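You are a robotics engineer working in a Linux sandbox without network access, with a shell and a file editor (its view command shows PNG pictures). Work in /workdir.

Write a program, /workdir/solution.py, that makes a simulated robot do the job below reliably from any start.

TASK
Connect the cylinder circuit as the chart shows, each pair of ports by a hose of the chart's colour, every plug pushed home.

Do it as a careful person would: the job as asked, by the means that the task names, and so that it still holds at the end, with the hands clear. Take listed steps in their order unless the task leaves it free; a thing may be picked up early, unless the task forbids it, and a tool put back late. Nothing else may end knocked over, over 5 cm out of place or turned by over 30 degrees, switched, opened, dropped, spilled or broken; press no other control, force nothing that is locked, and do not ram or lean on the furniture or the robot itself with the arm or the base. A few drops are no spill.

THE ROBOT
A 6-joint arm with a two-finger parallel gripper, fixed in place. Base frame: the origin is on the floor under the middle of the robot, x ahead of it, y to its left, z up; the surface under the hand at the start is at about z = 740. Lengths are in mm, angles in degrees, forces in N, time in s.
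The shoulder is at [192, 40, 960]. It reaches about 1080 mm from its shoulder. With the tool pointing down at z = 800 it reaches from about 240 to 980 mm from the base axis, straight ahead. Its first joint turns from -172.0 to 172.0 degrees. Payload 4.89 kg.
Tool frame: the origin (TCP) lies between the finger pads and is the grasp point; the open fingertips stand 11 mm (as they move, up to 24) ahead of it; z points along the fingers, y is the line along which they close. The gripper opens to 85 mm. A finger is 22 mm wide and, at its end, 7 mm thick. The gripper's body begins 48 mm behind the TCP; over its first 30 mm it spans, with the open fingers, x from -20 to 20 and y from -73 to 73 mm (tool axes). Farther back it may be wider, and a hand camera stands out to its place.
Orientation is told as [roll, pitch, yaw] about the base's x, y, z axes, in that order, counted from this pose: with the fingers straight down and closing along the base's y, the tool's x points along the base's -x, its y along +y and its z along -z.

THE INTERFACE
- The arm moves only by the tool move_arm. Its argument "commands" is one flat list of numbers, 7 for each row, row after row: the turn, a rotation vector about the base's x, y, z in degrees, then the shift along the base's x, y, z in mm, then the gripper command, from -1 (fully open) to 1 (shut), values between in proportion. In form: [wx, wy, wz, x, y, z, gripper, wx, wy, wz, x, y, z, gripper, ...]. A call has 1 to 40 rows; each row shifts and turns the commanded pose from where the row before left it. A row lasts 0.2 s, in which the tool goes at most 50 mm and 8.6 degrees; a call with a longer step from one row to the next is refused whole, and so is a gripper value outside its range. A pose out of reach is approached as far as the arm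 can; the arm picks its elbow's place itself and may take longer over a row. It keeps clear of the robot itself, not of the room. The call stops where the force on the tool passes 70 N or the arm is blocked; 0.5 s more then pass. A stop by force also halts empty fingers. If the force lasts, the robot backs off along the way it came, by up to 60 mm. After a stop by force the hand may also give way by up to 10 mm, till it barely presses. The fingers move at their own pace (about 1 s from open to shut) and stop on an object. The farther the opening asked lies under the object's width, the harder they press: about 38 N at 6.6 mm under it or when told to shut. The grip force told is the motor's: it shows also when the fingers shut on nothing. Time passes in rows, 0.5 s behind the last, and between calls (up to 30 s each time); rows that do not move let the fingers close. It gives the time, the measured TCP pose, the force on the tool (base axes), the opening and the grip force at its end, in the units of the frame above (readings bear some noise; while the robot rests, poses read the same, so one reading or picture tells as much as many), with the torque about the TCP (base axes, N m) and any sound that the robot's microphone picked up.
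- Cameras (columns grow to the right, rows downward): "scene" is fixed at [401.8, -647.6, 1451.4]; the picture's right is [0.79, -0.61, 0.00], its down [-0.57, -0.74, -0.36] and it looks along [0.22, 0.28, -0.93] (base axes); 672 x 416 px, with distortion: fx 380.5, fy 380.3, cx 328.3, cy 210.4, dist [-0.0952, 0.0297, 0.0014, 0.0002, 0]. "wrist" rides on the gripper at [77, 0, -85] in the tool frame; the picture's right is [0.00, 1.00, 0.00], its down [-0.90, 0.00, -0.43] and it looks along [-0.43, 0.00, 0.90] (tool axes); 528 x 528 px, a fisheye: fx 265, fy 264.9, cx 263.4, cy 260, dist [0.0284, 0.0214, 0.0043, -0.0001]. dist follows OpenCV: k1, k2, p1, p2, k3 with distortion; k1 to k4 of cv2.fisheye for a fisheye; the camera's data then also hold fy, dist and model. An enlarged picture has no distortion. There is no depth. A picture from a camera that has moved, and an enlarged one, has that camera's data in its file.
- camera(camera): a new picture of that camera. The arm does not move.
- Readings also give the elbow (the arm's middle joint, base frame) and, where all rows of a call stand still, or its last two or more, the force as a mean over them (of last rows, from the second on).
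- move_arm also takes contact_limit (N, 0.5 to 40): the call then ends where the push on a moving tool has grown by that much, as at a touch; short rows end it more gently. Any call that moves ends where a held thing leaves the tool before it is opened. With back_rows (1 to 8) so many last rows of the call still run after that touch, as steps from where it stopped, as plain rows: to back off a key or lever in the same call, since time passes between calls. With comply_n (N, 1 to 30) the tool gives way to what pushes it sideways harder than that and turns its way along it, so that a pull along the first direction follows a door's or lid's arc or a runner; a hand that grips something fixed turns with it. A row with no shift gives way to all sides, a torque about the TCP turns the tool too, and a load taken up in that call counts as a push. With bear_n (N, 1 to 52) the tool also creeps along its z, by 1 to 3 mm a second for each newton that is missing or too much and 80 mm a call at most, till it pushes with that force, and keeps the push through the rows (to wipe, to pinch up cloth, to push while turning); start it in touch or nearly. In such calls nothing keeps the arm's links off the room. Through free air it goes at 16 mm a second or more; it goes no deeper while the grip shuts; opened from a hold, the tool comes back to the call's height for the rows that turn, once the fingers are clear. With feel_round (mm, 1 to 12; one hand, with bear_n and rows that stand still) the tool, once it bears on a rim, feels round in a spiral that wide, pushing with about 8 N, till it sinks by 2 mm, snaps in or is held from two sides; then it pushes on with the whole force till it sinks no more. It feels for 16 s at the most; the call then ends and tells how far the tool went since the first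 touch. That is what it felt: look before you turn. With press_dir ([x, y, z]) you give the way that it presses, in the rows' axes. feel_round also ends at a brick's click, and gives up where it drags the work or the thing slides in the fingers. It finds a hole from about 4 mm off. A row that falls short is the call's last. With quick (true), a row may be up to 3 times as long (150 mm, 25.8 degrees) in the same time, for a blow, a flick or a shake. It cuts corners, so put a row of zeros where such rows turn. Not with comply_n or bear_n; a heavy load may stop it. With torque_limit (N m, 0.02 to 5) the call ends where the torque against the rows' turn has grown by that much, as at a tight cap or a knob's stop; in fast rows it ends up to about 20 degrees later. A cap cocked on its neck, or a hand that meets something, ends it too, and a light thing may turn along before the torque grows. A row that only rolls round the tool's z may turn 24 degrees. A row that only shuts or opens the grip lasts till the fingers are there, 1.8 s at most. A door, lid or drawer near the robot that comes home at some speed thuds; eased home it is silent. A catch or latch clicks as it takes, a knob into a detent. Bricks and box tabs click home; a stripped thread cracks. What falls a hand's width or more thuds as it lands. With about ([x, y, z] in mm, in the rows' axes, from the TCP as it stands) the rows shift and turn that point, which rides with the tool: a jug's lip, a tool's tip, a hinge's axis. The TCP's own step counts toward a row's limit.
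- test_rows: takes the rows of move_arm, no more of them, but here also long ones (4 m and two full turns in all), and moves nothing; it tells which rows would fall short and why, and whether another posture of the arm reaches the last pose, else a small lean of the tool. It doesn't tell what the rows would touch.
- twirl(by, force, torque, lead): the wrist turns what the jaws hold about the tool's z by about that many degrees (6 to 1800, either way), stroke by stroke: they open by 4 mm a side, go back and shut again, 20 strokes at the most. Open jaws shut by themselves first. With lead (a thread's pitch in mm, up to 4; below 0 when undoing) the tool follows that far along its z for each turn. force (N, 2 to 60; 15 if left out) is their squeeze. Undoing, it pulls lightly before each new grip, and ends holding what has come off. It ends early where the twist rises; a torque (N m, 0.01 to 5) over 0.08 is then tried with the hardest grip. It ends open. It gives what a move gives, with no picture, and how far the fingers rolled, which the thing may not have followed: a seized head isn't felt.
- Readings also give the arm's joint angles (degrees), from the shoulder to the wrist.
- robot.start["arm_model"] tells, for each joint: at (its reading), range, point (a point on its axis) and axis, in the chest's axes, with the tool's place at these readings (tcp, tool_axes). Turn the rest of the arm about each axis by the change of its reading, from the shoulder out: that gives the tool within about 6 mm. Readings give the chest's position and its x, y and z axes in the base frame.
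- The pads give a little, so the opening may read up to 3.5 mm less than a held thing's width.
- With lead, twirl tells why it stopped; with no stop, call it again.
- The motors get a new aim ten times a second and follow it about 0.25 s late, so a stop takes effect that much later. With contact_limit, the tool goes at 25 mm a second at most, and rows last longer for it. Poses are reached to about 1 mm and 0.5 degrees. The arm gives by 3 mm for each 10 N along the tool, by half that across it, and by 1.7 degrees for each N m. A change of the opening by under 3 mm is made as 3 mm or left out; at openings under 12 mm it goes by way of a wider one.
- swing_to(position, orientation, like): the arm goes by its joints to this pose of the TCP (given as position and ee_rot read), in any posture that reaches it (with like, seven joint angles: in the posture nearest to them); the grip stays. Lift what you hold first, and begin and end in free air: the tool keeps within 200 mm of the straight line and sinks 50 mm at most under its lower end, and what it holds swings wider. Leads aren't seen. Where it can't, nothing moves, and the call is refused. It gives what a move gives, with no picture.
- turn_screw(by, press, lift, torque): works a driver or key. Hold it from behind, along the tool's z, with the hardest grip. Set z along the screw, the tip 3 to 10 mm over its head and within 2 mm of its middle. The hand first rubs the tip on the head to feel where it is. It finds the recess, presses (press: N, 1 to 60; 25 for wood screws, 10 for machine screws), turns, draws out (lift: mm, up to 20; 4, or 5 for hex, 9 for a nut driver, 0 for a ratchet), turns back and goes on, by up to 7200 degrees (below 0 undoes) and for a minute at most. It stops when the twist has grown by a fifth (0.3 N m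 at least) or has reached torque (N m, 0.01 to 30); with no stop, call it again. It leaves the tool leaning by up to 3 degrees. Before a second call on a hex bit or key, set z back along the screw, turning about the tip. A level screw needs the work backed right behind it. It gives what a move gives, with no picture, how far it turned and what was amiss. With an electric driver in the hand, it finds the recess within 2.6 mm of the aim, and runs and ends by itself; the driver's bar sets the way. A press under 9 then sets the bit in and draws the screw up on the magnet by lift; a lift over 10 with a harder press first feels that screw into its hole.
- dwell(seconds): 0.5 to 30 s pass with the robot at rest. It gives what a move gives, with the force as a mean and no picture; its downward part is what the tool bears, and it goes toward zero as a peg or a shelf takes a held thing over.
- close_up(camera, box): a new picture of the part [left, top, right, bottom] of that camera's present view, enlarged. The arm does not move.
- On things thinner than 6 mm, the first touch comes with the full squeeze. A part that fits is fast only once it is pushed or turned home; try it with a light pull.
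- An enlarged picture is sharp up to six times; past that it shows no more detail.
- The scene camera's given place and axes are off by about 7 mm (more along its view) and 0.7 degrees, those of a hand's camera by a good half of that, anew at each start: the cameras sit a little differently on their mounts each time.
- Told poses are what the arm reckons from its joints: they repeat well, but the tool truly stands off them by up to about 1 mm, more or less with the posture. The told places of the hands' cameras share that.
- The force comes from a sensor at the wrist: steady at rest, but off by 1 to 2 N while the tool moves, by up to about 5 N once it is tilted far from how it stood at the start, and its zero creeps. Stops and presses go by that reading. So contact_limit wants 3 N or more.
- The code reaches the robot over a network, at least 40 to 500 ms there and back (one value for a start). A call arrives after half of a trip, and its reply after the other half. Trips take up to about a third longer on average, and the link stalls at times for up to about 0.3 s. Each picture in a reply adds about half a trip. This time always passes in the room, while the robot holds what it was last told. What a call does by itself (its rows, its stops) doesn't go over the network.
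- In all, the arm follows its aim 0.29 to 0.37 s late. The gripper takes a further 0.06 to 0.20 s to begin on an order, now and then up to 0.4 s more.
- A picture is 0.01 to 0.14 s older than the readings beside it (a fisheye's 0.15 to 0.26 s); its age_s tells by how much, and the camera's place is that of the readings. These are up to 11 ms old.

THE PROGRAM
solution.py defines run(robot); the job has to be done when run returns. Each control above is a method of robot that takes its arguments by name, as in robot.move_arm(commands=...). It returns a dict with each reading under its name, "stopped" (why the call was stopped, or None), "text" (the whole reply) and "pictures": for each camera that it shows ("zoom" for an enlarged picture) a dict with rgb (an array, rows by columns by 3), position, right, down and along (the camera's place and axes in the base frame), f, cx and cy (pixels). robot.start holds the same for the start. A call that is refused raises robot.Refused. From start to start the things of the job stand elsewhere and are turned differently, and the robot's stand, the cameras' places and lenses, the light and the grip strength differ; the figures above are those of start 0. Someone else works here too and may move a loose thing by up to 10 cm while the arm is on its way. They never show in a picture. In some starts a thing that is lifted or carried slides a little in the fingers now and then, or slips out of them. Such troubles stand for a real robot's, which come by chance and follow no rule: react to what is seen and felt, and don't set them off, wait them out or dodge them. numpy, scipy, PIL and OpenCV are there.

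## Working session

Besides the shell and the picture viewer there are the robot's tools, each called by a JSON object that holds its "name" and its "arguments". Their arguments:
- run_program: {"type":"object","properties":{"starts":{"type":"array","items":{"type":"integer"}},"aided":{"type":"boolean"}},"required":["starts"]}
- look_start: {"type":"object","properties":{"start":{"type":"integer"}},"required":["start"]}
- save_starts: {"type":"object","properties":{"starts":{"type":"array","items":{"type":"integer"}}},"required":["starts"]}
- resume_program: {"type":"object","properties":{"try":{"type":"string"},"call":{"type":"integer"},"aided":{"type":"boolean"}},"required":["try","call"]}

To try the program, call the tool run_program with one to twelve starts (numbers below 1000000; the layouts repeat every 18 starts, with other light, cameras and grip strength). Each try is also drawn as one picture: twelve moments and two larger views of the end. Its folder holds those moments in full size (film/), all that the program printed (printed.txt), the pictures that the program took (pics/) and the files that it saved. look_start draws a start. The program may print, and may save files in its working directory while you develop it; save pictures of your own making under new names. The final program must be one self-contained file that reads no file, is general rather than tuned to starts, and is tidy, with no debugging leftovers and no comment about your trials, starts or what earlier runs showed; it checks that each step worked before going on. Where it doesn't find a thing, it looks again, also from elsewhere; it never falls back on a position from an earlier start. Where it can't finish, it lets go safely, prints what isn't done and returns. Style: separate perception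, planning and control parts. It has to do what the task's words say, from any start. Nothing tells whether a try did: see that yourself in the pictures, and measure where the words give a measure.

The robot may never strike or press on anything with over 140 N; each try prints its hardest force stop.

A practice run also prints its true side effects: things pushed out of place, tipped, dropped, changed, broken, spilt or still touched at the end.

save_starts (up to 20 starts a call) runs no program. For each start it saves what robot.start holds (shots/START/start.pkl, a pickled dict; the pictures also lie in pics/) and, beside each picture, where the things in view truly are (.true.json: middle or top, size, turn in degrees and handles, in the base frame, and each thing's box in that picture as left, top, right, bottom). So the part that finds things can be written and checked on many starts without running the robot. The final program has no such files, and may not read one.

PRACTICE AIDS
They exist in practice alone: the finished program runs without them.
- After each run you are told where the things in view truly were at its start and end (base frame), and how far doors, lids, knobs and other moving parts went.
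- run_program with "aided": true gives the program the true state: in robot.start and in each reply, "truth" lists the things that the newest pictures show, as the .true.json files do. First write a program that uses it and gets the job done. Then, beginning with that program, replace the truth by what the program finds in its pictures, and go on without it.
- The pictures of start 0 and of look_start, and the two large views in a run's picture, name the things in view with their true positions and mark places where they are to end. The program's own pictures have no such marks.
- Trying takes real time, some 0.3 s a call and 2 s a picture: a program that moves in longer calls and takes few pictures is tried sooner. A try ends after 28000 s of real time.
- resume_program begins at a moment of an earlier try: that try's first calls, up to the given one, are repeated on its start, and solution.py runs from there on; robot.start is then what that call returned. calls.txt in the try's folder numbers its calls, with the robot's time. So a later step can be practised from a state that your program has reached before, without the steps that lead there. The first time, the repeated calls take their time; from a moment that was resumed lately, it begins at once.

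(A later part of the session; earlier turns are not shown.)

```bash
cd /workdir; cat src/40_control.py src/50_job.py
```

```text
# =============================================================================
# Control
# =============================================================================

GIVE = 0.3                        # mm that the arm yields for each N of push
HOME_DEPTH = TIP_END - SEATED     # of the tip under the port's mouth


class Setback(Exception):
    """A step did not work out; the job looks again and goes on."""


class Arm:
    """The robot's motions, with its latest readings."""

    def __init__(self, robot):
        self.robot = robot
        self.grip = -1.0
        self.sounds = []
        self.note(robot.start)

    def note(self, reply):
        self.pos, self.rot = np.array(reply["position"], float), tool_rotation(reply["ee_rot"])
        self.force, self.gap = np.array(reply["wrist_force"], float), reply["finger_gap"]
        self.stopped = reply["stopped"]
        self.listen(reply)

    def listen(self, reply):
        if reply.get("heard"):
            self.sounds.append(str(reply["heard"]))

    def heard(self, sound, since):
        return any(sound in entry for entry in self.sounds[since:])

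    @property
    def pose(self):
        return self.pos, self.rot

    def point(self, local):
        return self.pos + self.rot @ local

    def send(self, steps, rest=0, **options):
        """Run rows of turn and shift, then `rest` still ones; gives whether all of them ran."""
        steps = np.vstack([np.reshape(steps, (-1, 6)), np.zeros((rest, 6))])
        rows = np.c_[steps, np.full(len(steps), self.grip)]
        for first in range(0, len(rows), 40):
            self.note(self.robot.move_arm(commands=rows[first:first + 40].round(3).ravel().tolist(), **options))
            if self.stopped:
                return False
        return True

    def follow(self, pos, rot, rest=1, **options):
        pos, rot = np.vstack([self.pos, pos]), np.concatenate([self.rot[None], rot])
        turns = Rotation.from_matrix(rot[1:] @ np.swapaxes(rot[:-1], 1, 2)).as_rotvec(degrees=True)
        steps = np.hstack([turns, np.diff(pos, axis=0)])
        parts = np.ceil(np.linalg.norm(steps.reshape(-1, 2, 3), axis=2) / (8.4, 49)).max(1).clip(1).astype(int)
        return self.send(np.repeat(steps / parts[:, None], parts, axis=0), rest, **options)

    def straight(self, pos, rot=None, step=15.0, **options):
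        """Go in a line to a pose, at most `step` in a row."""
        turning = Rotation.from_matrix((self.rot if rot is None else rot) @ self.rot.T).as_rotvec(degrees=True)
        count = int(max(np.linalg.norm(pos - self.pos) / step, np.linalg.norm(turning) / 5)) + 1
        return self.send(np.tile(np.r_[turning, pos - self.pos] / count, (count, 1)), **options)

    def shift(self, by, step=15.0, **options):
        return self.straight(self.pos + by, None, step, **options)

    def open(self, gap):
        grip = 1 - 2 * gap / FULL_GAP
        if grip != self.grip:
            self.grip = grip
            self.send([], rest=1)

    def swing(self, pos, rot, joints):
        self.note(self.robot.swing_to(position=pos.tolist(), orientation=tool_angles(rot).tolist(),
                                      like=np.insert(joints, 2, 0).tolist()))
        return not self.stopped

    def picture(self, camera, box=None):
        reply = self.robot.camera(camera=camera) if box is None else self.robot.close_up(camera=camera, box=box)
        self.listen(reply)
        return reply["pictures"][camera if box is None else "zoom"]


class Hands:
    """Planned motions: travel, pick up, carry, push home, let go."""

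    def __init__(self, arm, planner):
        self.arm, self.planner = arm, planner
        self.hold = None

    def check(self, pos, rot, what):
        off = Rotation.from_matrix(rot @ self.arm.rot.T).magnitude()
        if np.linalg.norm(pos - self.arm.pos) > 6 or np.degrees(off) > 4:
            raise Setback(f"the arm did not get {what}")

    def travel(self, pos, rot):
        """Bring the empty hand to a pose."""
        arm, planner = self.arm, self.planner
        path = planner.travel(arm.pose, (pos, rot), arm.gap)
        if path is None:
            safe = planner.terrain.board.table + 330
            arm.shift(max(safe - arm.pos[2], 0) * UP, 40)
            middle = planner.kinematics.base + 520 * unit((pos - planner.kinematics.base) * (1, 1, 0))
            middle[2] = safe + 50
            upright = tool_rotation([0, 0, heading(middle - planner.kinematics.base)])
            arm.swing(middle, upright, planner.kinematics.solve(middle, upright)[0])
            path = planner.travel(arm.pose, (pos, rot), arm.gap)
        if path is not None:
            arm.follow(*path, rest=2)
        self.check(pos, rot, "there")

    def take(self, grasp):
        """From above a plug: go down, shut the fingers and lift."""
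        arm = self.arm
        side = grasp.rot @ grasp.hold.side
        arm.straight(grasp.pos + 9 * side, grasp.rot, 9)
        if not arm.straight(grasp.pos, grasp.rot, 1.5, contact_limit=4):
            short = (arm.pos - grasp.pos) @ side
            if short > 3:
                raise Setback("something is in the fingers' way")
            arm.shift(0.8 * side)
        arm.open(0)
        self.hold = Hold(grasp.hold.centre + (grasp.pos - arm.pos) @ arm.rot * (1, 0, 1),
                         grasp.hold.lean, grasp.hold.backwards)
        if not 11.5 < arm.gap < 15.6:
            self.hold = None
            raise Setback("the fingers did not shut on the plug alone")
        arm.straight(grasp.above, grasp.rot, 9, rest=2)
        self.check_held()

    def check_held(self):
        if self.arm.gap < 11.5:
            self.hold = None
            raise Setback("the plug slipped out")

    def carry(self, options, tether, clutter):
        """Take the held plug to the first of the poses that it can get to."""
        for pos, rot in options[:8]:
            path = self.planner.carry(self.arm.pose, (pos, rot), self.hold, tether, clutter)
            if path is not None:
                if not self.arm.follow(*path, rest=2):
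                    self.arm.send([], rest=4)
                self.check_held()
                self.check(pos, rot, "there with the plug")
                return pos, rot
        raise Setback("there is no way to carry the plug")

    def push_home(self, mouth, side, offsets):
        """Try the held plug's tip at offsets from a port's mouth; where it sinks in, push until it snaps."""
        arm, tip, since = self.arm, self.hold.tip, len(self.arm.sounds)
        rot = self.hold.pose(mouth, -UP, side)[1]

        def depth():
            return mouth[2] - arm.point(tip)[2]

        for ahead, aside in offsets:
            aim = mouth + ahead * side + aside * rot[:, 1] - rot @ tip
            arm.straight(aim + 7 * UP, rot, 9, rest=1, contact_limit=8)
            self.check_held()
            free = arm.force[2]
            arm.straight(aim - 7 * UP, rot, 1.5, contact_limit=12)
            if depth() > 2.8:
                arm.shift((depth() - HOME_DEPTH - 2) * UP, 1.5, contact_limit=24)
                for _ in range(7):
                    if arm.heard("snap", since) or arm.force[2] - free > 28:
                        break
                    arm.shift(-1.8 * UP, rest=1)
                if arm.heard("snap", since):
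                    arm.shift(GIVE * max(arm.force[2] - free - 3, 0) * UP)
                    return True
            arm.shift((max(depth(), 0) + GIVE * max(arm.force[2] - free, 0) + 5) * UP, 5)
        return False

    def put_down(self, plug, tether, clutter):
        """Lay the held plug on the table, where it is easy to take; gives the place."""
        options = self.planner.resting_places(self.hold, plug, tether, clutter)
        pos, rot = self.carry([(pos + APPROACH * UP, rot) for _, pos, rot in options], tether, clutter)
        self.arm.straight(pos - (APPROACH - 10) * UP, rot, 6)
        self.arm.straight(pos - APPROACH * UP, rot, 2, contact_limit=4)
        return self.arm.point(self.hold.centre)

    def let_go(self):
        """Open, and draw the fingers off along their own line and upwards."""
        arm = self.arm
        arm.open(max(RELEASE_GAP, arm.gap))
        self.hold = None
        for way in (-arm.rot[:, 2], unit(UP - arm.rot[:, 2]), UP):
            line = arm.pos + np.outer(np.linspace(0.3, 1, 4) * RETREAT, way)
            if way is UP or self.planner.room(line, np.tile(arm.rot, (4, 1, 1)), arm.gap).min() > -1:
                return arm.shift(RETREAT * way, 9)


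# =============================================================================
# The job
# =============================================================================

PROBES = (((0, 0), (1.6, 0), (-1.6, 0)),
          ((0, 0), (0.8, 1.4), (-0.8, -1.4), (-0.8, 1.4), (0.8, -1.4), (3, 0), (-3, 0)))


class Job:
    def __init__(self, robot):
        self.arm = Arm(robot)
        self.planner = Planner(Kinematics(robot.start), None)
        self.hands = Hands(self.arm, self.planner)
        self.eyes = Eyes(self.hands)
        self.links = []
        self.whereabouts = {}         # link -> where its hose, or its loose end, was last seen
        self.reviewed = 0             # the sounds up to here are dealt with

    @property
    def terrain(self):
        return self.planner.terrain

    def run(self):
        self.arm.open(RELEASE_GAP)
        self.eyes.find_board()
        self.links = working_order(self.eyes.find_chart())
        self.take_stock([(-300, 40), (300, 40)])
        for _ in range(3):
            for link in self.links:
                self.connect(link)
            self.review()
            if not self.missing():
                break

    def missing(self):
        return [link for link in self.links if len(self.done(link)) < 2]

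    def done(self, link):
        return [port for port in link[:2] if port in self.terrain.seated]

    def review(self):
        """Forget plugs that have come out again."""
        self.reviewed = len(self.arm.sounds)
        for port in self.eyes.open_ports():
            self.terrain.seat(port, None)

    def take_stock(self, places):
        """Share the hoses that lie about out among the links that are not begun."""
        board, hoses = self.terrain.board, []
        for u, v in places:
            for plug in self.eyes.survey(board.world((u, v, -45)), 240):
                if not plug.port and not (plug.partner and plug.partner.port):
                    middle = plug.hose.mean(0) if plug.partner else plug.at(-60)
                    apart = 15 if plug.partner else 90
                    if all(colour != plug.colour or np.linalg.norm(middle - m) > apart for colour, m in hoses):
                        hoses.append((plug.colour, middle))
        self.whereabouts.update(share_out(board, [link for link in self.links if not self.done(link)], hoses))

    def connect(self, link):
        failures = 0
        while failures < 7 and len(self.done(link)) < 2:
            try:
                plugs, ends = (self.find_loose_end if self.done(link) else self.find_hose)(link, failures)
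                failures += 0 if self.fit(link, plugs, ends, failures) else 0.5
            except Setback as setback:
                failures += 1
                self.recover(setback)
            if self.arm.heard("pop", self.reviewed):
                self.review()

    def recover(self, setback):
        self.hands.let_go()

    def find_hose(self, link, failures):
        """All plugs seen round a link's hose, and that hose's own, the one nearer the table's edge first."""
        colour = link[2]
        if link not in self.whereabouts:
            self.take_stock([(u, v) for u in (-300, 300) for v in (-60, 160)])
        target = self.whereabouts.pop(link, None)
        plugs = [] if target is None else self.eyes.survey(target, 170, 40 * failures)
        ends = [p for p in plugs if p.colour == colour and not p.port and not (p.partner and p.partner.port)]
        if not ends:
            raise Setback(f"no {colour} hose is found")
        plug = min(ends, key=lambda p: np.linalg.norm((p.hose.mean(0) if p.partner else p.at(-60)) - target))
        self.whereabouts[link] = plug.hose.mean(0) if plug.partner else plug.at(-60)
        return plugs, sorted(filter(None, (plug, plug.partner)), key=lambda p: self.terrain.from_edge(p.centre))

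    def find_loose_end(self, link, failures):
        """All plugs seen round a half-connected hose, and its loose one."""
        colour, port = link[2], self.done(link)[0]
        mouth = self.terrain.board.port(port)
        target = 0.45 * mouth + 0.55 * self.whereabouts.get(link, mouth)
        plugs = self.eyes.survey(target, 200, 40 * failures)
        seated = next(p for p in plugs if p.port == port)
        if seated.partner is None or seated.partner.port:
            if len(seated.hose):
                self.whereabouts[link] = seated.hose[-1]
            raise Setback(f"the other end of the {colour} hose is not found")
        self.whereabouts[link] = seated.partner.centre
        return plugs, [seated.partner]

    def fit(self, link, plugs, ends, failures):
        """Take one of the ends and plug it in, or else lay it somewhere handier; gives which it was."""
        planner, hands, eyes = self.planner, self.hands, self.eyes
        port = next(port for port in link[:2] if port not in self.done(link))

        def tether(end):
            return end.partner.at(-CONE_END) if end.partner else end.at(-80)

        plug = next((p for p in ends if planner.transfer(p, port, tether(p), clutter_of(plugs, p))), ends[0])
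        views = eyes.inspect(plug)
        clutter = clutter_of(plugs, plug)
        direct = planner.transfer(plug, port, tether(plug), clutter, failures)
        grasp = direct or planner.relocation(plug, tether(plug), clutter, failures)
        if grasp is None:
            raise Setback("the plug cannot be gripped")
        self.arm.open(grasp.gap)
        hands.travel(grasp.above, grasp.rot)
        expected = plug.centre
        eyes.refit(plug, views + [eyes.snap(plug.centre, 35)])
        grasp.pos = grasp.pos + plug.centre - expected
        hands.take(grasp)
        clutter = clutter_of([p for p in plugs if p not in (plug, plug.partner)])
        seated = direct is not None and self.plug_in(port, tether(plug), clutter)
        if seated:
            self.terrain.seat(port, plug.colour)
            self.whereabouts[link] = tether(plug)
        else:
            self.whereabouts[link] = hands.put_down(plug, tether(plug), clutter)
        hands.let_go()
        return seated

    def plug_in(self, port, tether, clutter):
        """Bring the held plug to a port and push it home; gives whether it snapped in."""
        hands, eyes = self.hands, self.eyes
        eyes.check_hold()
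        for offsets in PROBES:
            options = self.planner.insertions(hands.hold, port, tether, clutter) if hands.hold.pushable else []
            if not options:
                break
            _, rot = hands.carry([(pos + HOVER * UP, rot) for _, pos, rot in options], tether, clutter)
            side = unit(rot @ hands.hold.side * (1, 1, 0))
            eyes.check_hold()
            if hands.hold.pushable and hands.push_home(eyes.find_mouth(port), side, offsets):
                return True
        return False


def working_order(links):
    """Inner hoses first, and of each hose the port nearer a side of the board first."""
    def outward(port):
        u, v = PORTS[port]
        return abs(u) + 0.1 * v

    links = [(*sorted(link[:2], key=outward, reverse=True), link[2]) for link in links]
    return sorted(links, key=lambda link: (abs(PORTS[link[0]][0]) > 40, -PORTS[link[0]][1] - PORTS[link[1]][1]))


def share_out(board, links, hoses):
    """For each link the middle of a hose of its colour, so that all in all they lie near their ports."""
    cost = np.array([[np.sum((middle - board.port(link[0])) ** 2) + 1e7 * (colour != link[2])
                      for colour, middle in hoses] for link in links]).reshape(len(links), len(hoses))
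    return {links[i]: hoses[j][1] for i, j in zip(*linear_sum_assignment(cost)) if cost[i, j] < 1e7}


def run(robot):
    Job(robot).run()
```

```bash
cd /workdir; cat src/20_view.py src/45_eyes.py
```

```text
# =============================================================================
# Perception
# =============================================================================

TRACE_STEP = 5.0
CAMERA_KEYS = ("position", "right", "down", "along")


def moved(picture, pos, rot):
    """A picture with its camera turned by `rot` and then shifted by `pos`."""
    camera = {key: rot @ picture[key] for key in CAMERA_KEYS}
    return {**picture, **camera, "position": camera["position"] + pos}


class View:
    """A picture with its camera. `mount` corrects the told camera: a shift and a rotation vector."""

    def __init__(self, picture, mount=None, balance=None, target=None, hand=None):
        self.picture = picture
        self.target = target          # the point it was aimed at
        self.hand = hand              # tool position, tool axes and finger gap when it was taken
        self.rgb = np.asarray(picture["rgb"], np.float32)
        if balance is not None:
            self.rgb = self.rgb * balance.astype(np.float32)
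        self.height, self.width = self.rgb.shape[:2]
        self.focal = np.array([picture["f"], picture.get("fy", picture["f"])], float)
        self.centre = np.array([picture["cx"], picture["cy"]], float)
        self.cache = {}
        self.remount(np.zeros(6) if mount is None else mount)

    def remount(self, mount):
        told = np.array([self.picture[k] for k in ("right", "down", "along")], float).T
        self.origin = np.asarray(self.picture["position"], float) + told @ mount[:3]
        self.axes = told @ Rotation.from_rotvec(mount[3:], degrees=True).as_matrix()

    def project(self, points):
        c = (np.asarray(points, float) - self.origin) @ self.axes
        model, k = self.picture.get("model"), self.picture.get("dist")
        if model == "fisheye":
            r = np.maximum(np.hypot(c[..., 0], c[..., 1]), 1e-9)
            t = np.minimum(np.arctan2(r, c[..., 2]), 1.6)
            xy = c[..., :2] * (t * np.polyval([*k[3::-1], 1], t * t) / r)[..., None]
        else:
            xy = c[..., :2] / np.maximum(c[..., 2:], 1e-3)
            if model == "radial":
                r2 = np.minimum(np.sum(xy * xy, -1, keepdims=True), 3.0)
                xy = xy * (1 + r2 * (k[0] + r2 * (k[1] + r2 * k[4])))
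        return xy * self.focal + self.centre

    def rays(self, pixels):
        """Directions through pixels of an undistorted picture."""
        xy = (np.asarray(pixels, float) - self.centre) / self.focal
        return unit(np.concatenate([xy, np.ones_like(xy[..., :1])], -1) @ self.axes.T)

    def shows(self, point):
        x, y = self.project(point)
        return 0 < x < self.width and 0 < y < self.height

    def scale(self, point):
        """Pixels per mm at a point."""
        return self.focal[0] / max((point - self.origin) @ self.axes[:, 2], 1.0)

    def sample(self, image, points, outside=0.0):
        """Values of an image of this view where the points appear."""
        pixels = np.clip(self.project(points), -99, 9999).astype(np.float32)
        shape, flat = pixels.shape[:-1], pixels.reshape(-1, 2)
        count = len(flat)
        flat = np.concatenate([flat, np.zeros((-count % 1024, 2), np.float32)]).reshape(-1, 1024, 2)
        values = cv2.remap(image, flat, None, cv2.INTER_LINEAR, borderValue=(outside,) * 4)
        return values.reshape(-1, *image.shape[2:])[:count].reshape(*shape, *image.shape[2:])

    def flatten(self, image, frame, us, vs, w=0.0, outside=0.0):
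        """The image laid on a level plane of a frame, indexed [u, v]."""
        points = frame.world(lattice(us, vs, [w])).reshape(len(us), len(vs), 3)
        return self.sample(image, points, outside)

    @property
    def grey(self):
        if "grey" not in self.cache:
            self.cache["grey"] = self.rgb.mean(2)
        return self.cache["grey"]

    def tint(self, colour):
        """How strongly each pixel has a hue, whatever its brightness."""
        r, g, b = cv2.split(cv2.GaussianBlur(self.rgb, (0, 0), 0.6))
        excess = {"red": r - np.maximum(g, b), "green": g - np.maximum(r, b),
                  "blue": b - np.maximum(r, g), "yellow": np.minimum(r, g) - b}[colour]
        return excess / (np.maximum(np.maximum(r, g), b) + 30)


def blobs(mask, smallest, largest):
    """Centres (as array indices) of a mask's patches within a range of areas."""
    _, _, stats, centres = cv2.connectedComponentsWithStats(mask.astype(np.uint8))
    area = stats[1:, cv2.CC_STAT_AREA]
    return centres[1:, ::-1][(area >= smallest) & (area <= largest)]


def spot_board(view):
    """Rough board pose from its red, green and blue blocks, or None."""
    step, span = 4.0, np.arange(-1200, 1200, 4.0)
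    top = Frame(np.array([0, 0, TABLE_GUESS + PORT_HEIGHT - 18]), 0.0)
    found = {}
    for colour, least in (("red", 0.3), ("green", 0.16), ("blue", 0.13)):
        mask = view.flatten(view.tint(colour), top, span, span) > least
        mask = cv2.morphologyEx(mask.astype(np.uint8), cv2.MORPH_CLOSE, np.ones((3, 3)))
        mask = cv2.morphologyEx(mask, cv2.MORPH_OPEN, np.ones((4, 4)))
        found[colour] = blobs(mask, 2000 / step ** 2, 20000 / step ** 2) * step + span[0]
    middle = {c: np.reshape(BLOCKS[c][:4], (2, 2)).mean(1) for c in found}
    best, least = None, 30.0
    for red, green, blue in itertools.product(*found.values()):
        board = Board(np.array([0, 0, TABLE_GUESS + PORT_HEIGHT]), heading(red - green))
        model = np.array(list(middle.values())) @ board.axes[:2, :2].T
        shifts = np.array([red, green, blue]) - model
        misfit = np.linalg.norm(shifts - shifts.mean(0), axis=1).max()
        if misfit < least:
            board.origin[:2] = shifts.mean(0)
            best, least = board, misfit
    return best


def align_ports(view, board):
    """The board pose near a rough one that best lays the port pattern on dark collars."""
    us, vs = np.arange(-190, 190.0), np.arange(-140, 180.0)
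    bright = view.flatten(view.rgb.max(2), board, us, vs, -2, outside=128.0)
    dark = np.log(cv2.blur(bright, (27, 27)) + 15) - np.log(cv2.blur(bright, (13, 13)) + 15)
    trials = lattice(np.arange(-20, 21), np.arange(-20, 21))
    best = (-np.inf,)
    for yaw in np.arange(-6, 6.1, 0.5):
        ports = np.array(list(PORTS.values())) @ turn(UP, yaw)[:2, :2].T - (us[0], vs[0])
        cells = np.rint(trials[:, None] + ports).astype(int)
        score = np.minimum(dark[cells[..., 0], cells[..., 1]], 0.5).sum(1)
        if score.max() > best[0]:
            best = (score.max(), trials[score.argmax()], yaw)
    return Board(board.world((*best[1], 0)), board.yaw + best[2])


def find_ring(view, near, search=4.0):
    """The middle of the bright ring on a port's mouth, on the level of `near`, or None."""
    step = 0.2
    span = np.arange(-6.4 - search, 6.41 + search, step)
    patch = view.flatten(view.grey, Frame(near, 0.0), span, span, outside=np.nan)
    if np.isnan(patch).any():
        return None
    radius = np.hypot(*np.meshgrid(*[np.arange(-6.4, 6.41, step)] * 2))
    ring = np.exp(-0.5 * ((radius - RING_RADIUS) / 0.6) ** 2).astype(np.float32)
    used = ((radius > 2.0) & (radius < 6.4)).astype(np.float32)
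    match = np.nan_to_num(cv2.matchTemplate(np.log(patch + 25), ring, cv2.TM_CCOEFF_NORMED, mask=used))
    peak = np.array(np.unravel_index(match.argmax(), match.shape))
    if match.max() < 0.55 or peak.min() == 0 or peak.max() == len(match) - 1:
        return None
    around = match[peak[0] - 1:peak[0] + 2, peak[1] - 1:peak[1] + 2]
    fine = np.array(ndimage.center_of_mass(around - around.min())) - 1
    return near + np.append((peak + fine) * step - search, 0)


def sight_ports(view, board, search=4.0):
    """Pixels of the port mouths that the view shows, by name."""
    rings = {name: find_ring(view, board.port(name), search) for name in PORTS}
    return {name: view.project(ring) for name, ring in rings.items() if ring is not None}


def calibrate(views, sightings, board, mount):
    """Board pose and camera mount that explain the sighted ports, and the typical miss in pixels."""
    def misses(x):
        trial, out = Board(x[:3], x[3]), []
        for view, seen in zip(views, sightings):
            view.remount(x[4:])
            if seen:
                out.append(view.project([trial.port(name) for name in seen]) - list(seen.values()))
        return np.concatenate([np.ravel(np.concatenate(out)), x[4:7] / 15, x[7:] / 2])

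    fit = least_squares(misses, np.r_[board.origin, board.yaw, mount], loss="soft_l1", f_scale=0.5)
    return Board(fit.x[:3], fit.x[3]), fit.x[4:], np.median(np.abs(misses(fit.x)))


def grey_balance(view, board):
    """Channel gains that make the board's metal plate and the table grey."""
    patch = view.flatten(view.rgb, board, np.arange(-300, 300, 4), np.arange(-130, 160, 4), -PORT_HEIGHT)
    pixels = patch.reshape(-1, 3)
    pixels = pixels[(pixels.min(1) > 0.65 * pixels.max(1)) & (pixels.min(1) > 40) & (pixels.max(1) < 245)]
    return np.median(pixels.mean(1, keepdims=True) / pixels, axis=0)


def find_front_edge(view, board):
    """The table's edge in front of the board, as v = offset + slope * u."""
    us, vs = np.arange(-380, 381, 10.0), np.arange(-380, -120, 2.0)
    light = np.log(view.flatten(view.grey, board, us, vs, -PORT_HEIGHT, outside=np.nan) + 10)
    rise = np.clip(np.nan_to_num(light[:, 4:] - light[:, :-4]), 0, 0.6)
    lines = lattice(np.arange(-330, -134, 2), np.arange(-0.35, 0.35, 0.005))
    cells = np.rint((lines[:, :1] + lines[:, 1:] * us - vs[2]) / 2).astype(int)
    inside = (cells >= 0) & (cells < rise.shape[1])
    score = (rise[np.arange(len(us)), np.where(inside, cells, 0)] * inside).sum(1)
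    return lines[score.argmax()]



class Eyes:
    """Takes the hand camera to where it is needed and finds things with it."""

    def __init__(self, hands):
        self.hands, self.arm, self.planner = hands, hands.arm, hands.planner
        first = self.arm.robot.start["pictures"]["wrist"]
        self.lens = View(moved(first, -self.arm.pos @ self.arm.rot, self.arm.rot.T))    # in the tool frame
        self.mount, self.balance = np.zeros(6), None

    @property
    def terrain(self):
        return self.planner.terrain

    def snap(self, target, radius=None):
        """A picture from where the hand is: all the camera sees, or a close-up round a target."""
        arm, box = self.arm, None
        if radius is not None:
            seen = (target - arm.pos) @ arm.rot
            half = int(max(self.lens.focal[0] * radius / np.linalg.norm(seen - self.lens.origin), 44))
            half = min(half, 150)
            x, y = np.clip(self.lens.project(seen), half, (self.lens.width - half, self.lens.height - half))
            box = [int(x) - half, int(y) - half, int(x) + half, int(y) + half]
        picture = dict(arm.picture("wrist", box), **{key: self.lens.picture[key] for key in CAMERA_KEYS})
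        return View(moved(picture, *arm.pose), self.mount, self.balance, target, (*arm.pose, arm.gap))

    def views(self, target, radius, wishes, distance, facing=None):
        """Pictures of a place from about the wished directions."""
        views = []
        for pose in self.planner.viewpoints(target, wishes, distance, self.arm.pose, facing):
            try:
                self.hands.travel(*pose)
            except Setback:
                continue
            views.append(self.snap(target, radius))
        return views

    def slants(self, tilt, bearings):
        """Rays tilted from straight down, by their headings in the board's frame."""
        return [level(self.terrain.board.yaw + b) * np.tan(np.radians(tilt)) - UP for b in bearings]

    def find_board(self):
        """Locate the board, and calibrate the camera's mount on its ports."""
        board = self.rough_board()
        self.planner.terrain = Terrain(board, (-200, 0))
        views = self.views(board.world((0, -20, 0)), None, [-UP], 380)
        board = align_ports(views[0], spot_board(views[0]) or board)
        self.planner.terrain = Terrain(board, find_front_edge(views[0], board))
        middle = board.world((0, 10, 0))
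        views = self.views(middle, 150, [-UP] + self.slants(38, [180]), 290, board.yaw + 180)
        views += self.views(middle, 150, self.slants(38, [90]), 290, board.yaw + 90)
        views += self.views(middle, 150, self.slants(38, [0]) + [-UP], 290, board.yaw)
        seen = [sight_ports(view, align_ports(view, board)) for view in views]
        for _ in range(2):
            board, self.mount, miss = calibrate(views, seen, board, self.mount)
            seen = [sight_ports(view, board, 2.0) for view in views]
        if miss > 0.6 or sum(map(len, seen)) < 12:
            raise Setback("the board's ports are not found")
        self.terrain.board, self.terrain.maps = board, {}
        self.balance = grey_balance(views[0], board)

    def rough_board(self):
        arm, kinematics = self.arm, self.planner.kinematics
        for camera in ("scene", "wrist"):
            board = spot_board(View(arm.picture(camera)))
            if board is not None:
                return board
        for bearing in (-40, 0, -80, 40, 80):
            pos = kinematics.base * (1, 1, 0) + 560 * level(bearing) + (TABLE_GUESS + 400) * UP
            rot = tool_rotation([0, 0, bearing])
            arm.swing(pos, rot, kinematics.solve(pos, rot)[0])
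            board = spot_board(View(arm.picture("wrist"))) or spot_board(View(arm.picture("scene")))
            if board is not None:
                return board
        raise Setback("the board is not found")

    def find_chart(self):
        """The hoses that the chart shows, once two pictures agree on them."""
        board, readings = self.terrain.board, []
        for u, bearing in ((0, 90), (0, 70), (0, 110), (-120, 90), (120, 90), (0, 90)):
            for view in self.views(board.world((u, 270, 60)), 205, self.slants(44, [bearing]), 420):
                reading = read_chart(view, board.table)
                if reading is not None:
                    self.terrain.chart, self.terrain.maps = reading[0], {}
                    if reading[1] in readings:
                        return reading[1]
                    readings.append(reading[1])
        if not readings:
            raise Setback("the chart is not found")
        return max(readings, key=len)

    def survey(self, target, radius, turned=0):
        views = self.views(target, radius, self.slants(24, np.array([90, 210, 330]) + turned), 200 + radius)
        return Sight(views, self.terrain).survey() if len(views) > 1 else []

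    def inspect(self, plug):
        """Fit a plug anew in close-ups from above and from both sides; gives those views."""
        across = np.cross(UP, unit(plug.axis * (1, 1, 0) + (1e-3, 0, 0)))
        views = self.views(plug.centre, 50, [across - UP, -across - UP], 300)
        self.refit(plug, views)
        return views

    def refit(self, plug, views):
        fitted = Sight(views, self.terrain).fit_body(plug.colour, plug.centre, plug.axis) if views else None
        if fitted is None or fitted.score < 0.4:
            raise Setback("the plug is not where it was")
        plug.centre, plug.axis, plug.score = fitted.centre, fitted.axis, fitted.score

    def check_hold(self):
        """Measure how the plug really sits in the fingers."""
        hold = self.hands.hold
        tip, lean, score = fit_held(self.snap(self.arm.point(hold.centre + 2 * hold.axis), 29), hold.centre, hold.lean)
        if score > 0.3:
            hold.lean = lean
            hold.centre = tip - TIP_END * hold.axis

    def find_mouth(self, port):
        """Where a port is, seen from just over it if nothing hides it."""
        mouth = self.terrain.board.port(port)
        ring = find_ring(self.snap(mouth, 22), mouth, 2.5)
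        return mouth if ring is None else ring

    def open_ports(self):
        """The ports whose mouths can be seen."""
        board = self.terrain.board
        views = self.views(board.world((0, 15, 0)), 165, [-UP] + self.slants(30, (45, 135)), 340)
        return {port for view in views for port in sight_ports(view, board, 2.0)}
```

```bash
cd /workdir; cat src/25_detect.py src/27_hand.py; cat dev/debug.py dev/lg dev/pics.py dev/lib.py
```

```text
def colour_masks(view):
    """Soft masks of the three hose colours."""
    if "masks" not in view.cache:
        smooth = cv2.GaussianBlur(view.rgb, (0, 0), 0.6)
        value, chroma = smooth.max(2), np.ptp(smooth, axis=2)
        reach = int(24 * view.scale(view.target)) | 1
        around = cv2.morphologyEx(value, cv2.MORPH_CLOSE, np.ones((reach, reach)))
        lit = np.percentile(value[::4, ::4], 65)
        view.cache["masks"] = {
            "blue": ramp(view.tint("blue"), 0.12, 0.32), "yellow": ramp(view.tint("yellow"), 0.12, 0.4),
            "black": ramp(value / np.clip(around, 0.6 * lit, 1.1 * lit), 0.6, 0.3) * ramp(chroma, 36, 22)}
    return view.cache["masks"]


def read_chart(view, table):
    """The chart's pose and the hoses it shows as (port, port, colour), or None."""
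    blank = Chart(np.array([0, 0, table]), 0.0)
    green_dot, red_dot = (blank.drawn(*at) for at in BUTTONS)
    dots = []
    for colour, least in (("green", 0.25), ("red", 0.45)):
        rays = view.rays(blobs(view.tint(colour) > least, 60, 2500)[:, ::-1])
        dots.append(view.origin + rays * ((red_dot[2] - view.origin[2]) / rays[:, 2:]))
    masks, best = colour_masks(view), None
    for green, red in itertools.product(*dots):
        if abs(np.linalg.norm(red - green) - np.linalg.norm(red_dot - green_dot)) > 15:
            continue
        chart = Chart(np.zeros(3), heading(red - green))
        chart.origin = (red + green) / 2 - chart.world((red_dot + green_dot) / 2) + table * UP
        hoses = []
        for a, b in itertools.combinations(PORTS, 2):
            start, end = chart.drawn(*PORTS[a]), chart.drawn(*PORTS[b])
            along = unit(end - start)
            line = np.linspace(start + 16 * along, end - 16 * along, 24)
            strip = line[:, None] + np.outer([-2, 0, 2], unit(np.cross(along, view.axes[:, 2])))
            hoses += [(a, b, colour) for colour in COLOURS
                      if np.mean(view.sample(masks[colour], strip).max(1) > 0.6) > 0.9]
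        ends = [port for hose in hoses for port in hose[:2]]
        if hoses and len(ends) == len(set(ends)) and (best is None or len(hoses) > len(best[1])):
            best = chart, hoses
    return best


def paint(mask, view, points):
    """Set the outline of a convex body in a mask."""
    if np.min((points - view.origin) @ view.axes[:, 2]) > 5:
        hull = cv2.convexHull(np.clip(view.project(points), -5000, 5000).astype(np.float32))
        cv2.fillConvexPoly(mask, np.rint(hull).astype(np.int32), 1)


def lookalikes(view, terrain, colour):
    """Mask of the fixed things that have a hose's colour themselves."""
    mask, board = np.zeros((view.height, view.width), np.uint8), terrain.board
    circle = level(np.arange(0, 360, 30.0))

    def block(name):
        u0, u1, v0, v1, top = BLOCKS[name]
        paint(mask, view, board.world(lattice((u0 - 2, u1 + 2), (v0 - 2, v1 + 2), (-39, top + 1))))

    def drum(at, radius, top):
        rim = circle * radius + (*at, top)
        paint(mask, view, board.world(np.concatenate([rim, rim * (1, 1, 0) - 13 * UP])))

    block({"blue": "blue", "yellow": "inlet", "black": "knob"}[colour])
    if colour == "black":
        for at in PORTS.values():
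            drum(at, COLLAR_RADIUS + 1, 0.5)
        for at in BUTTONS:
            drum(at, BUTTON_RADIUS + 1, BUTTON_TOP)
    rays = view.rays(lattice(np.arange(view.height), np.arange(view.width))[:, ::-1])
    ground = view.origin + rays * ((board.table - view.origin[2]) / np.minimum(rays[:, 2:], -1e-3))
    local = board.local(ground)
    away = (terrain.from_edge(ground) < 3) | (np.abs(local[:, 0]) > terrain.TABLE_HALF)
    away |= local[:, 1] > terrain.WALL - 60
    if colour != "yellow":
        mask |= away.reshape(mask.shape)
    if terrain.chart is not None:
        top = CHART_SLOPE * np.array([np.cos(np.radians(CHART_TILT)), np.sin(np.radians(CHART_TILT))])
        card = [(side * CHART_HALF_WIDTH, *rise) for side in (-1, 1) for rise in ((0, 0), top)]
        paint(mask, view, terrain.chart.world(card))
    return mask > 0


class Sight:
    """Several views of one place, as evidence from -1 to 1 that a point has a hose's colour."""

    def __init__(self, views, terrain):
        self.views, self.terrain = views, terrain

    def evidence(self, view, colour, blur):
        key = (colour, blur)
        if (colour, 0) not in view.cache:
            raw = 2 * colour_masks(view)[colour] - 1
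            raw = np.where(lookalikes(view, self.terrain, colour), np.minimum(raw, 0), raw)
            hand = np.zeros(raw.shape, np.uint8)
            pos, rot, gap = view.hand
            for box in hand_boxes(gap):
                paint(hand, view, lattice(*(box.reshape(3, 2) + (-3, 3))) @ rot.T + pos)
            view.cache[colour, 0] = np.where(hand > 0, 0, raw).astype(np.float32)
        if key not in view.cache:
            view.cache[key] = cv2.GaussianBlur(view.cache[colour, 0], (0, 0), blur * view.scale(view.target))
        return view.cache[key]

    def support(self, colour, points, blur):
        return self.pool([v.sample(self.evidence(v, colour, blur), points, np.nan) for v in self.views])

    def pool(self, values):
        """The mean over the views that show a place; few such views count for less."""
        values = np.array(values)
        return np.nansum(values, 0) / np.maximum(np.isfinite(values).sum(0), min(3, len(self.views)))

    def body_score(self, colour, centres, axes, blur=1.0):
        """How well cylinders fit: their colour just inside the outline and none just outside."""
        sides = lattice((-9, -3, 3, 9), (-1, 1))
        ends = lattice((-1, 1), (-4.5, 4.5))
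        fits = []
        for view in self.views:
            if not view.shows(centres[0]):
                continue
            total = 0.0
            ray = unit(centres - view.origin)
            across = np.cross(axes, ray)
            sine = np.maximum(np.linalg.norm(across, axis=1, keepdims=True), 0.35)
            across = unit(across)
            end = BODY_HALF + 5.4 * np.sqrt(1 - np.minimum(sine, 1) ** 2) / sine
            for sign, depth in ((1, -1.6), (-1, 1.6)):
                along = np.hstack([np.tile(sides[:, 0], (len(ray), 1))] + [ends[:, 0] * (end + depth / sine)] * 2)
                aside = np.concatenate([sides[:, 1] * (BODY_RADIUS + depth), ends[:, 1], ends[:, 1] * 1.1])
                points = centres[:, None] + along[..., None] * axes[:, None] + aside[:, None] * across[:, None]
                total = total + sign * view.sample(self.evidence(view, colour, blur), points).mean(1) / 2
            fits.append(total)
        sunk = sum(np.maximum(self.terrain.height(p) + BODY_RADIUS * np.hypot(*axes.T[:2]) - 2 - p[:, 2], 0)
                   for p in (centres - 9 * axes, centres + 9 * axes))
        return self.pool(fits) - 0.03 * sunk

    def fit_body(self, colour, centre, axis=None):
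        """The cylinder near a place that fits best, as a plug whose direction is still open."""
        rng = np.random.default_rng(0)
        if axis is None:
            axes = unit(rng.normal(size=(600, 3)) * (1, 1, 0.6))
            centres = centre + rng.normal(size=(600, 3)) * 2.5
            best = self.body_score(colour, centres, axes, 2.0).argmax()
            centre, axis = centres[best], axes[best]
        for spread in (3.0, 2.0, 1.5, 1.0, 0.7, 0.5, 0.35):
            centres = centre + rng.normal(size=(160, 3)) * spread
            axes = unit(axis + rng.normal(size=(160, 3)) * spread * 0.09)
            elite = np.argsort(-self.body_score(colour, centres, axes, 2.0 if spread > 1.5 else 1.0))[:10]
            centre, axis = centres[elite].mean(0), unit(axes[elite].mean(0))
        return Plug(colour, centre, axis, float(self.body_score(colour, centre[None], axis[None])[0]))

    def seeds(self, colour):
        """Places where all views show a patch of the colour as thick as a plug."""
        found = []
        heights = self.terrain.board.table + np.arange(5, 130, 2.0)
        for view in self.views:
            thick = self.evidence(view, colour, 3.5)
            reach = int(10 * view.scale(view.target)) | 1
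            peaks = (thick > 0.2) & (thick >= cv2.dilate(thick, np.ones((reach, reach))))
            for ray in view.rays(blobs(peaks, 1, np.inf)[:, ::-1]):
                points = view.origin + np.outer((heights - view.origin[2]) / min(ray[2], -0.05), ray)
                support = self.support(colour, points, 3.5) - 2.0 * (points[:, 2] < self.terrain.height(points) + 3)
                if support.max() > 0.25:
                    found.append((support.max(), points[support.argmax()]))
        return [point for _, point in sorted(found, key=lambda item: -item[0])]

    def trace(self, plug, length=HOSE_LENGTH + 30, width=160):
        """Follow the hose from a plug's rear with a beam of bending paths.

        Gives, for each step, the paths' points, scores and parents.
        """
        bends = [(0, 0)] + [(b, r) for b, n in ((9, 6), (20, 9), (36, 9)) for r in np.arange(n) * 360 / n]
        bend, roll = np.radians(bends).T
        cost = 0.9 * bend ** 2
        points, ways, scores = plug.at(-CONE_END + 2)[None], -plug.axis[None], np.zeros(1)
        steps = []
        for _ in range(int(length / TRACE_STEP)):
            a = unit(np.cross(ways, (0.31, 0.17, 0.93)))
            b = np.cross(ways, a)
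            ways = (np.cos(bend)[:, None] * ways[:, None] + np.sin(bend)[:, None]
                    * (np.cos(roll)[:, None] * a[:, None] + np.sin(roll)[:, None] * b[:, None]))
            points = points[:, None] + TRACE_STEP * ways
            gain = self.support(plug.colour, points, 0.8)
            gain -= 0.3 * np.clip(self.terrain.height(points) - points[..., 2], 0, 4)
            points, ways, scores = points.reshape(-1, 3), ways.reshape(-1, 3), (scores[:, None] + gain - cost).ravel()
            order = np.argsort(-scores)[:12 * width]
            cells = np.rint(np.hstack([points[order] / 2.0, ways[order] * 2.0])).astype(np.int64)
            _, first = np.unique(cells @ (2053 ** np.arange(6, dtype=np.int64)), return_index=True)
            keep = order[np.sort(first)[:width]]
            points, ways, scores = points[keep], ways[keep], scores[keep]
            steps.append((points, scores, keep // len(bend)))
        return steps

    def orient(self, plug):
        """Turn a fitted body so that its axis points away from its hose; gives how clear that was."""
        flipped = Plug(plug.colour, plug.centre, -plug.axis)
        ahead, behind = (self.trace(p, 30, 30)[-1][1][0] for p in (flipped, plug))
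        if ahead > behind:
            plug.axis = -plug.axis
        return abs(ahead - behind), max(ahead, behind)

    def loose_plugs(self, colour):
        seated = [self.terrain.seated_plug(port).centre for port in self.terrain.seated]
        plugs, tried = [], list(seated)
        for seed in self.seeds(colour):
            if all(np.linalg.norm(seed - other) > 9 for other in tried):
                plug = self.fit_body(colour, seed)
                tried += [seed, plug.centre]
                if plug.score > 0.4 and all(np.linalg.norm(plug.centre - c) > 13 for c in seated):
                    plugs.append(plug)
        plugs.sort(key=lambda p: -p.score)
        plugs = [p for i, p in enumerate(plugs) if all(np.linalg.norm(p.centre - q.centre) > 13 for q in plugs[:i])]
        return [plug for plug in plugs if self.orient(plug)[1] > 0.5]

    def follow(self, plug, others):
        """Trace a plug's hose; gives the best path to each plug it may end at, and to none, with a score."""
        steps = self.trace(plug)

        def path(last, index):
            points = []
            for step in steps[last::-1]:
                points.append(step[0][index])
                index = step[2][index]
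            return np.array(points[::-1])

        full = int(HOSE_LENGTH / TRACE_STEP) - 1
        options = {None: (steps[full][1][0] / full, path(full, 0))}
        for other in others:
            arrivals = [(scores - np.linalg.norm(points - other.at(-CONE_END - 3), axis=1) / 1.5
                         - abs(k - full) * 0.3) / (k + 1) for k, (points, scores, _) in enumerate(steps)]
            last = max(range(int(0.75 * full), len(steps)), key=lambda k: arrivals[k].max())
            options[other] = (arrivals[last].max(), path(last, arrivals[last].argmax()))
        return options

    def survey(self, colours=COLOURS):
        """The loose and the seated plugs of some colours, each with its hose and, if seen, its partner."""
        result = []
        for colour in colours:
            plugs = self.loose_plugs(colour)
            plugs += [self.terrain.seated_plug(port) for port, c in self.terrain.seated.items() if c == colour]
            links = []
            for plug in plugs:
                options = self.follow(plug, [other for other in plugs if other is not plug])
                score, path = options.pop(None)
                plug.hose = path[self.support(colour, path, 0.8) > 0.2]
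                links += [(score, plug, other, path) for other, (score, path) in options.items()]
            for score, plug, other, path in sorted(links, key=lambda link: -link[0]):
                if score > 0.3 and plug.partner is None and other.partner is None:
                    plug.partner, plug.hose, other.partner, other.hose = other, path, plug, path[::-1]
                    plug.link = other.link = score
            result += plugs
        return result



def plug_edges():
    """A plug's edges as seen from its side: along, towards the camera, across; and whether each is a rim."""
    rims = [(26, 2.0, 50, 6), (25, 3.0, 50, 4), (13, 7.0, 60, 10), (-12, 7.0, 45, 2), (-13, 4.5, 60, 10),
            (-21, 2.5, 50, 8)]
    points = []
    for along, radius, spread, count in rims:
        angles = np.radians(np.linspace(-spread, spread, count))
        points += [(along, radius * np.cos(a), radius * np.sin(a)) for a in angles]
    rim_count = len(points)
    for (first, last), radii, count in (((14.5, 24.5), (3, 3), 6), ((-11, 12), (7, 7), 6), ((-14, -20), (4.3, 3.2), 3)):
        for along, radius in np.linspace((first, radii[0]), (last, radii[1]), count):
            points += [(along, radius ** 2 / 125, side * radius) for side in (-1, 1)]
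    return np.array(points), np.arange(len(points)) < rim_count


def fit_held(view, centre, lean):
    """The tip (tool frame) and lean of a held plug from its edges, near an expected hold; and a score."""
    (edges, is_rim), (pos, rot, _) = plug_edges(), view.hand
    axis = np.array([np.sin(np.radians(lean)), 0, np.cos(np.radians(lean))])
    moves = np.array([axis, np.cross((0, 1, 0), axis), (0, 1, 0)])

    def sharpness(blur):
        if ("edges", blur) not in view.cache:
            sigma = blur * view.scale(view.target)
            smooth = cv2.GaussianBlur(np.sqrt(view.rgb + 6), (0, 0), sigma)
            steps = [np.linalg.norm(g, axis=2) * sigma for g in np.gradient(smooth, axis=(0, 1))]
            steps = [np.maximum(a - 0.4 * b, 0) for a, b in (steps, steps[::-1])]
            view.cache["edges", blur] = [(step / (step + 0.7)).astype(np.float32) for step in steps]
        return view.cache["edges", blur]

    def placed(points, trials):
        tilt, skew = np.radians(lean + trials[:, 3]), np.radians(trials[:, 4])
        axes = np.stack([np.sin(tilt), skew, np.cos(tilt)], 1)
        sides = np.cross((0, 1, 0), axes)
        return points @ np.stack([axes, sides, np.cross(axes, sides)], 1) + (centre + trials[:, :3] @ moves)[:, None]

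    def score(trials, blur):
        seen = placed(edges, trials) @ rot.T + pos
        rims, flanks = sharpness(blur)
        total = view.sample(rims, seen[:, is_rim]).sum(1) + view.sample(flanks, seen[:, ~is_rim]).sum(1)
        return total / len(edges)

    def best_of(trials, blur, count):
        prior = 0.004 * np.log1p((trials / (3.0, 1.5, 0.6, 3.0, 2.0)) ** 2).sum(1)
        return trials[np.argsort(prior - score(trials, blur))[:count]]

    rng = np.random.default_rng(0)
    trials = lattice(np.arange(-10, 10.1, 0.3), np.arange(-6, 6.1, 1.5), [0], np.arange(-25, 26, 5), [0])
    trials = best_of(trials, 0.3, 100)[:, None] + lattice([0], [0], np.arange(-1, 1.1, 0.25), [0], np.arange(-5, 6))
    trials = best_of(trials.reshape(-1, 5), 0.2, 40)
    sight = moves @ ((view.origin - pos) @ rot - centre)
    for spread in (1.0, 0.8, 0.6, 0.5, 0.4, 0.3, 0.2, 0.2):
        steps = rng.normal(size=(1200, 5)) * spread * (0.2, 1.0, 0.15, 2.5, 0.7)
        steps[:, 0] += steps[:, 1] * sight[0] / sight[1]
        trials = best_of(np.repeat(trials, 30, axis=0) + steps, 0.2 if spread > 0.6 else 0.12, 40)
    best = trials[:10].mean(0, keepdims=True)
    return placed(np.array([(TIP_END, 0, 0)]), best)[0, 0], lean + best[0, 3], float(score(best, 0.12)[0])
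# ---- development logger ----
import pickle, time, traceback, functools
np.set_printoptions(precision=1, suppress=True, linewidth=200)
class D: link=None; calls=0; pics=0; t=0; job=None; truth=None; rec=[]; cpu=time.process_time()
def log(*a):
    with open('log.txt','a') as f: print('%4d %4.0f'%(D.calls,D.t),*a,file=f)
def loc(p):
    return D.job.terrain.board.local(p).round(1)
def pl(p):
    b=D.job.terrain.board
    return '%s%s h%d e%d s%.2f%s'%(p.colour[:3],loc(p.centre),wrap(heading(p.axis)-b.yaw),np.degrees(np.arcsin(p.axis[2])),p.score,'' if not p.partner else ' L%.2f%s'%(p.link,'>'+p.partner.port if p.partner.port else ''))
def tr(c):
    t=[x for x in (D.truth or []) if 'plug' in x['name'] and np.linalg.norm(np.array(x['centre'])-c)<12]
    if not t: return ''
    x=min(t,key=lambda x:np.linalg.norm(np.array(x['centre'])-c))
    return 'TRUE-est %s yaw %s tilt %s'%((np.array(x['centre'])-c)@D.job.terrain.board.axes,x.get('yaw'),x.get('tilt'))
class Spy:
    def __init__(s,r): s.r=r; s.start=r.start; s.Refused=r.Refused
    def __getattr__(s,n):
        def f(**k):
            D.calls+=1; r=getattr(s.r,n)(**k); D.t=r.get('t',D.t)
            if r.get('truth'): D.truth=r['truth']
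            if r.get('heard'): log('   HEARD',r['heard'])
            if r.get('stopped') and 'changed by as much' not in r['stopped']: log('   STOP',n,r['stopped'][:200])
            if getattr(D,'trace',0) and 'position' in r:
                h=D.job.hands.hold
                log('     ',(r['position']+tool_rotation(r['ee_rot'])@h.tip-D.ref)@D.ax,np.array(r['wrist_force'])@D.ax,r['finger_gap'],'stop' if r['stopped'] else '')
            return r
        return f
def hook(cls,name,after=None,before=None):
    f=getattr(cls,name)
    @functools.wraps(f)
    def g(self,*a,**k):
        if before: before(self,*a,**k)
        r=f(self,*a,**k)
        if after: after(self,r,*a,**k)
        return r
    setattr(cls,name,g)
def keep(tag,**k):
    D.rec.append(dict(tag=tag,call=D.calls,**k))
def vd(v):
    p=dict(v.picture); p['rgb']=cv2.imencode('.png',np.asarray(p['rgb'],np.uint8))[1]
    return dict(pic=p,target=v.target,hand=v.hand)
def _snap(e,v,target,radius=None):
    T=e.terrain
    keep('view',view=vd(v),radius=radius,mount=e.mount,balance=e.balance,terrain=(T.board.origin,T.board.yaw,T.front_edge,None if T.chart is None else (T.chart.origin,T.chart.yaw),dict(T.seated)),
         hold=None if e.hands.hold is None else dict(e.hands.hold.__dict__),truth=D.truth)
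hook(Eyes,'snap',_snap)
hook(Eyes,'find_board',lambda e,r:log('board',e.terrain.board,e.mount.round(2),e.terrain.front_edge))
hook(Eyes,'find_chart',lambda e,r:log('chart',len(r),loc(e.terrain.chart.origin)))
def _sur(e,r,target,*a,**k):
    log('survey',loc(target),'|'.join(pl(p) for p in r if not p.port and (D.link is None or p.colour==D.link[2]))); keep('survey',plugs=[(p.colour,p.centre,p.axis,p.score,p.port,p.hose,None if p.partner is None else r.index(p.partner)) for p in r])
hook(Eyes,'survey',_sur)
hook(Eyes,'refit',lambda e,r,p,v:log('  fit',len(v),pl(p),tr(p.at(2.5))))
hook(Job,'connect',before=lambda j,l:(setattr(D,'link',l),len(j.done(l))<2 and log('=====',l)))
hook(Job,'recover',before=lambda j,s:log('SETBACK',s))
def _take(h,g):
    log('  take lean %d back %d gap %d cost %.1f'%(g.hold.lean,g.hold.backwards,g.gap,g.cost),'rpy',tool_angles(g.rot),'q',h.planner.kinematics.solve(g.pos,g.rot)[0])
hook(Hands,'take',lambda h,r,g:log('  held',h.arm.gap,h.hold.centre-g.hold.centre),_take)
def _push(h,m,s,o):
    b=D.job.terrain.board; n=min(PORTS,key=lambda n:np.linalg.norm(b.port(n)-m)); y=np.cross(s,UP)
    log('  push',n,'h',int(wrap(heading(s)-b.yaw)),'ring-model',np.array([(m-b.port(n))@s,(m-b.port(n))@y]),tr(h.arm.point(h.hold.centre+2.5*h.hold.axis))); D.trace=1; D.ref=m; D.ax=np.array([s,y,UP]).T
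_fh=fit_held
def fit_held(v,c,l):
    t,l2,s=_fh(v,c,l); H=Hold(c,l); d=t-H.tip; log('  hold lean %.1f'%l2,'dtip',np.array([d@H.axis,d@H.side,d[1]]),'s%.2f'%s); return t,l2,s
hook(Hands,'put_down',lambda h,r,*a:log('  PUT DOWN at',loc(r)))
hook(Eyes,'open_ports',lambda e,r:log('review: open',sorted(r),'LOST',[p for p in r if p in e.terrain.seated]))
hook(Hands,'push_home',lambda *a:setattr(D,'trace',0),_push)
hook(Hands,'let_go',before=lambda h:setattr(D,'trace',0))
def run(robot):
    D.job=job=Job(Spy(robot))
    try: job.run()
    except BaseException:
        log(traceback.format_exc()); print(traceback.format_exc()[-600:])
    finally:
        log('END cpu %.0f'%(time.process_time()-D.cpu),'missing',job.missing()); pickle.dump(D.rec,open('rec.pkl','wb'))
#!/bin/bash
# lg run from to [width]
awk -v a=$2 -v b=$3 '$1>=a && $1<=b' /workdir/runs/$1/log.txt | grep -vE "HEARD snap$" | sed -E 's/ +/ /g' | cut -c1-${4:-190}
# pics.py run size cols call call ... : recorded views (gamma lifted), surveys drawn in
exec(open('/workdir/dev/lib.py').read())
Rr=rec(sys.argv[1]); size,cols=int(sys.argv[2]),int(sys.argv[3]); ims=[]
for a in sys.argv[4:]:
    lo,hi=(int(x) for x in (a.split('-')*2)[:2]) if '-' in a else (int(a),int(a))
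    for i,r in enumerate(Rr):
        if r['tag']=='view' and lo<=r['call']<=hi:
            v=rview(r); im=(255*(np.clip(v.rgb,0,255)/255)**.75).astype(np.uint8)
            nx=[x for x in Rr[i+1:i+4] if x['tag']=='survey']
            if nx and r['radius']>100 and not os.environ.get('RAW'):
                for col,c,ax,sc,port,hose,par in nx[0]['plugs']:
                    for q in v.project(hose[::2]) if len(hose) else []: cv2.circle(im,tuple(np.clip(q,-999,999).astype(int)),1,(255,0,255) if par is not None else (255,128,0),-1)
                    if not port:
                        a_,b_=np.clip(v.project(c+np.outer([-13,26],ax)),-999,999).astype(int); cv2.arrowedLine(im,tuple(a_),tuple(b_),(0,255,0),1,tipLength=.2)
            cv2.putText(im,str(r['call']),(5,22),0,.8,(255,0,0),2); ims.append(im)
mont(ims,cols,size)
import glob,pickle,sys,time,os
for f in sorted(glob.glob('/workdir/src/*.py')): exec(compile(open(f).read(),f,'exec'))
def survey(s):
    d=pickle.load(open(f'/workdir/runs/007_start{s}/log.pkl','rb')); b=Board(*d['board']); return d['log'],b,d['mount']
def mont(ims,cols,size,out='/workdir/dev/o.png'):
    ims=[np.clip(i,0,255).astype(np.uint8) for i in ims]; ims=[np.dstack([i]*3) if i.ndim==2 else i for i in ims]
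    ims=[cv2.resize(i,None,fx=size/i.shape[1],fy=size/i.shape[1],interpolation=cv2.INTER_AREA) for i in ims]
    h=max(i.shape[0] for i in ims); ims=[cv2.copyMakeBorder(i,0,h-i.shape[0],0,size-i.shape[1],0) for i in ims]
    while len(ims)%cols: ims.append(ims[0]*0)
    cv2.imwrite(out,np.vstack([np.hstack(ims[j:j+cols]) for j in range(0,len(ims),cols)])[:,:,::-1])
STARTS=[0,1,2,4,7,8,12,17]
def draw(view,plugs):
    im=np.clip(view.rgb,0,255).astype(np.uint8).copy()
    for p in plugs:
        if p.hose is not None and len(p.hose):
            for q in view.project(p.hose): cv2.circle(im,tuple(np.clip(q,-999,999).astype(int)),1,(255,0,255) if p.partner else (255,128,0),-1)
        a,b=np.clip(view.project(p.at(np.array([-13.,25]))),-999,999).astype(int); cv2.arrowedLine(im,tuple(a),tuple(b),(0,255,0),1,tipLength=.2)
        cv2.putText(im,'%.2f'%p.score,tuple(b+[3,-5]),0,.4,(255,0,0))
    return im
np.set_printoptions(precision=2, suppress=True, linewidth=200)
def rec(run): return pickle.load(open(f'/workdir/runs/{run}/rec.pkl','rb'))
def rview(r):
    p=dict(r['view']['pic']); p['rgb']=cv2.imdecode(p['rgb'],cv2.IMREAD_UNCHANGED)
    return View(p,r['mount'],r['balance'],r['view']['target'],r['view']['hand'])
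def rterrain(r):
    o,y,e,c,s=r['terrain']; T=Terrain(Board(o,y),e,None if c is None else Chart(*c)); T.seated=dict(s); return T
def outline(im,v,c,a,col=(255,0,0)):
    e1=unit(np.cross(a,c-v.origin)); e2=np.cross(a,e1); t=np.radians(np.arange(0,360,15.))[:,None]
    for s,r in ((-13,7),(13,7),(25,3)):
        for q in v.project(c+s*a+r*(np.cos(t)*e1+np.sin(t)*e2)): cv2.circle(im,tuple(np.clip(q,-999,999).astype(int)),1,col,-1)
    for sg in (-1,1):
        for q in v.project(c+np.arange(-13,14,4.)[:,None]*a+sg*7*e1): cv2.circle(im,tuple(np.clip(q,-999,999).astype(int)),1,col,-1)
    return im
def u8(v): return np.clip(v.rgb,0,255).astype(np.uint8).copy()
```

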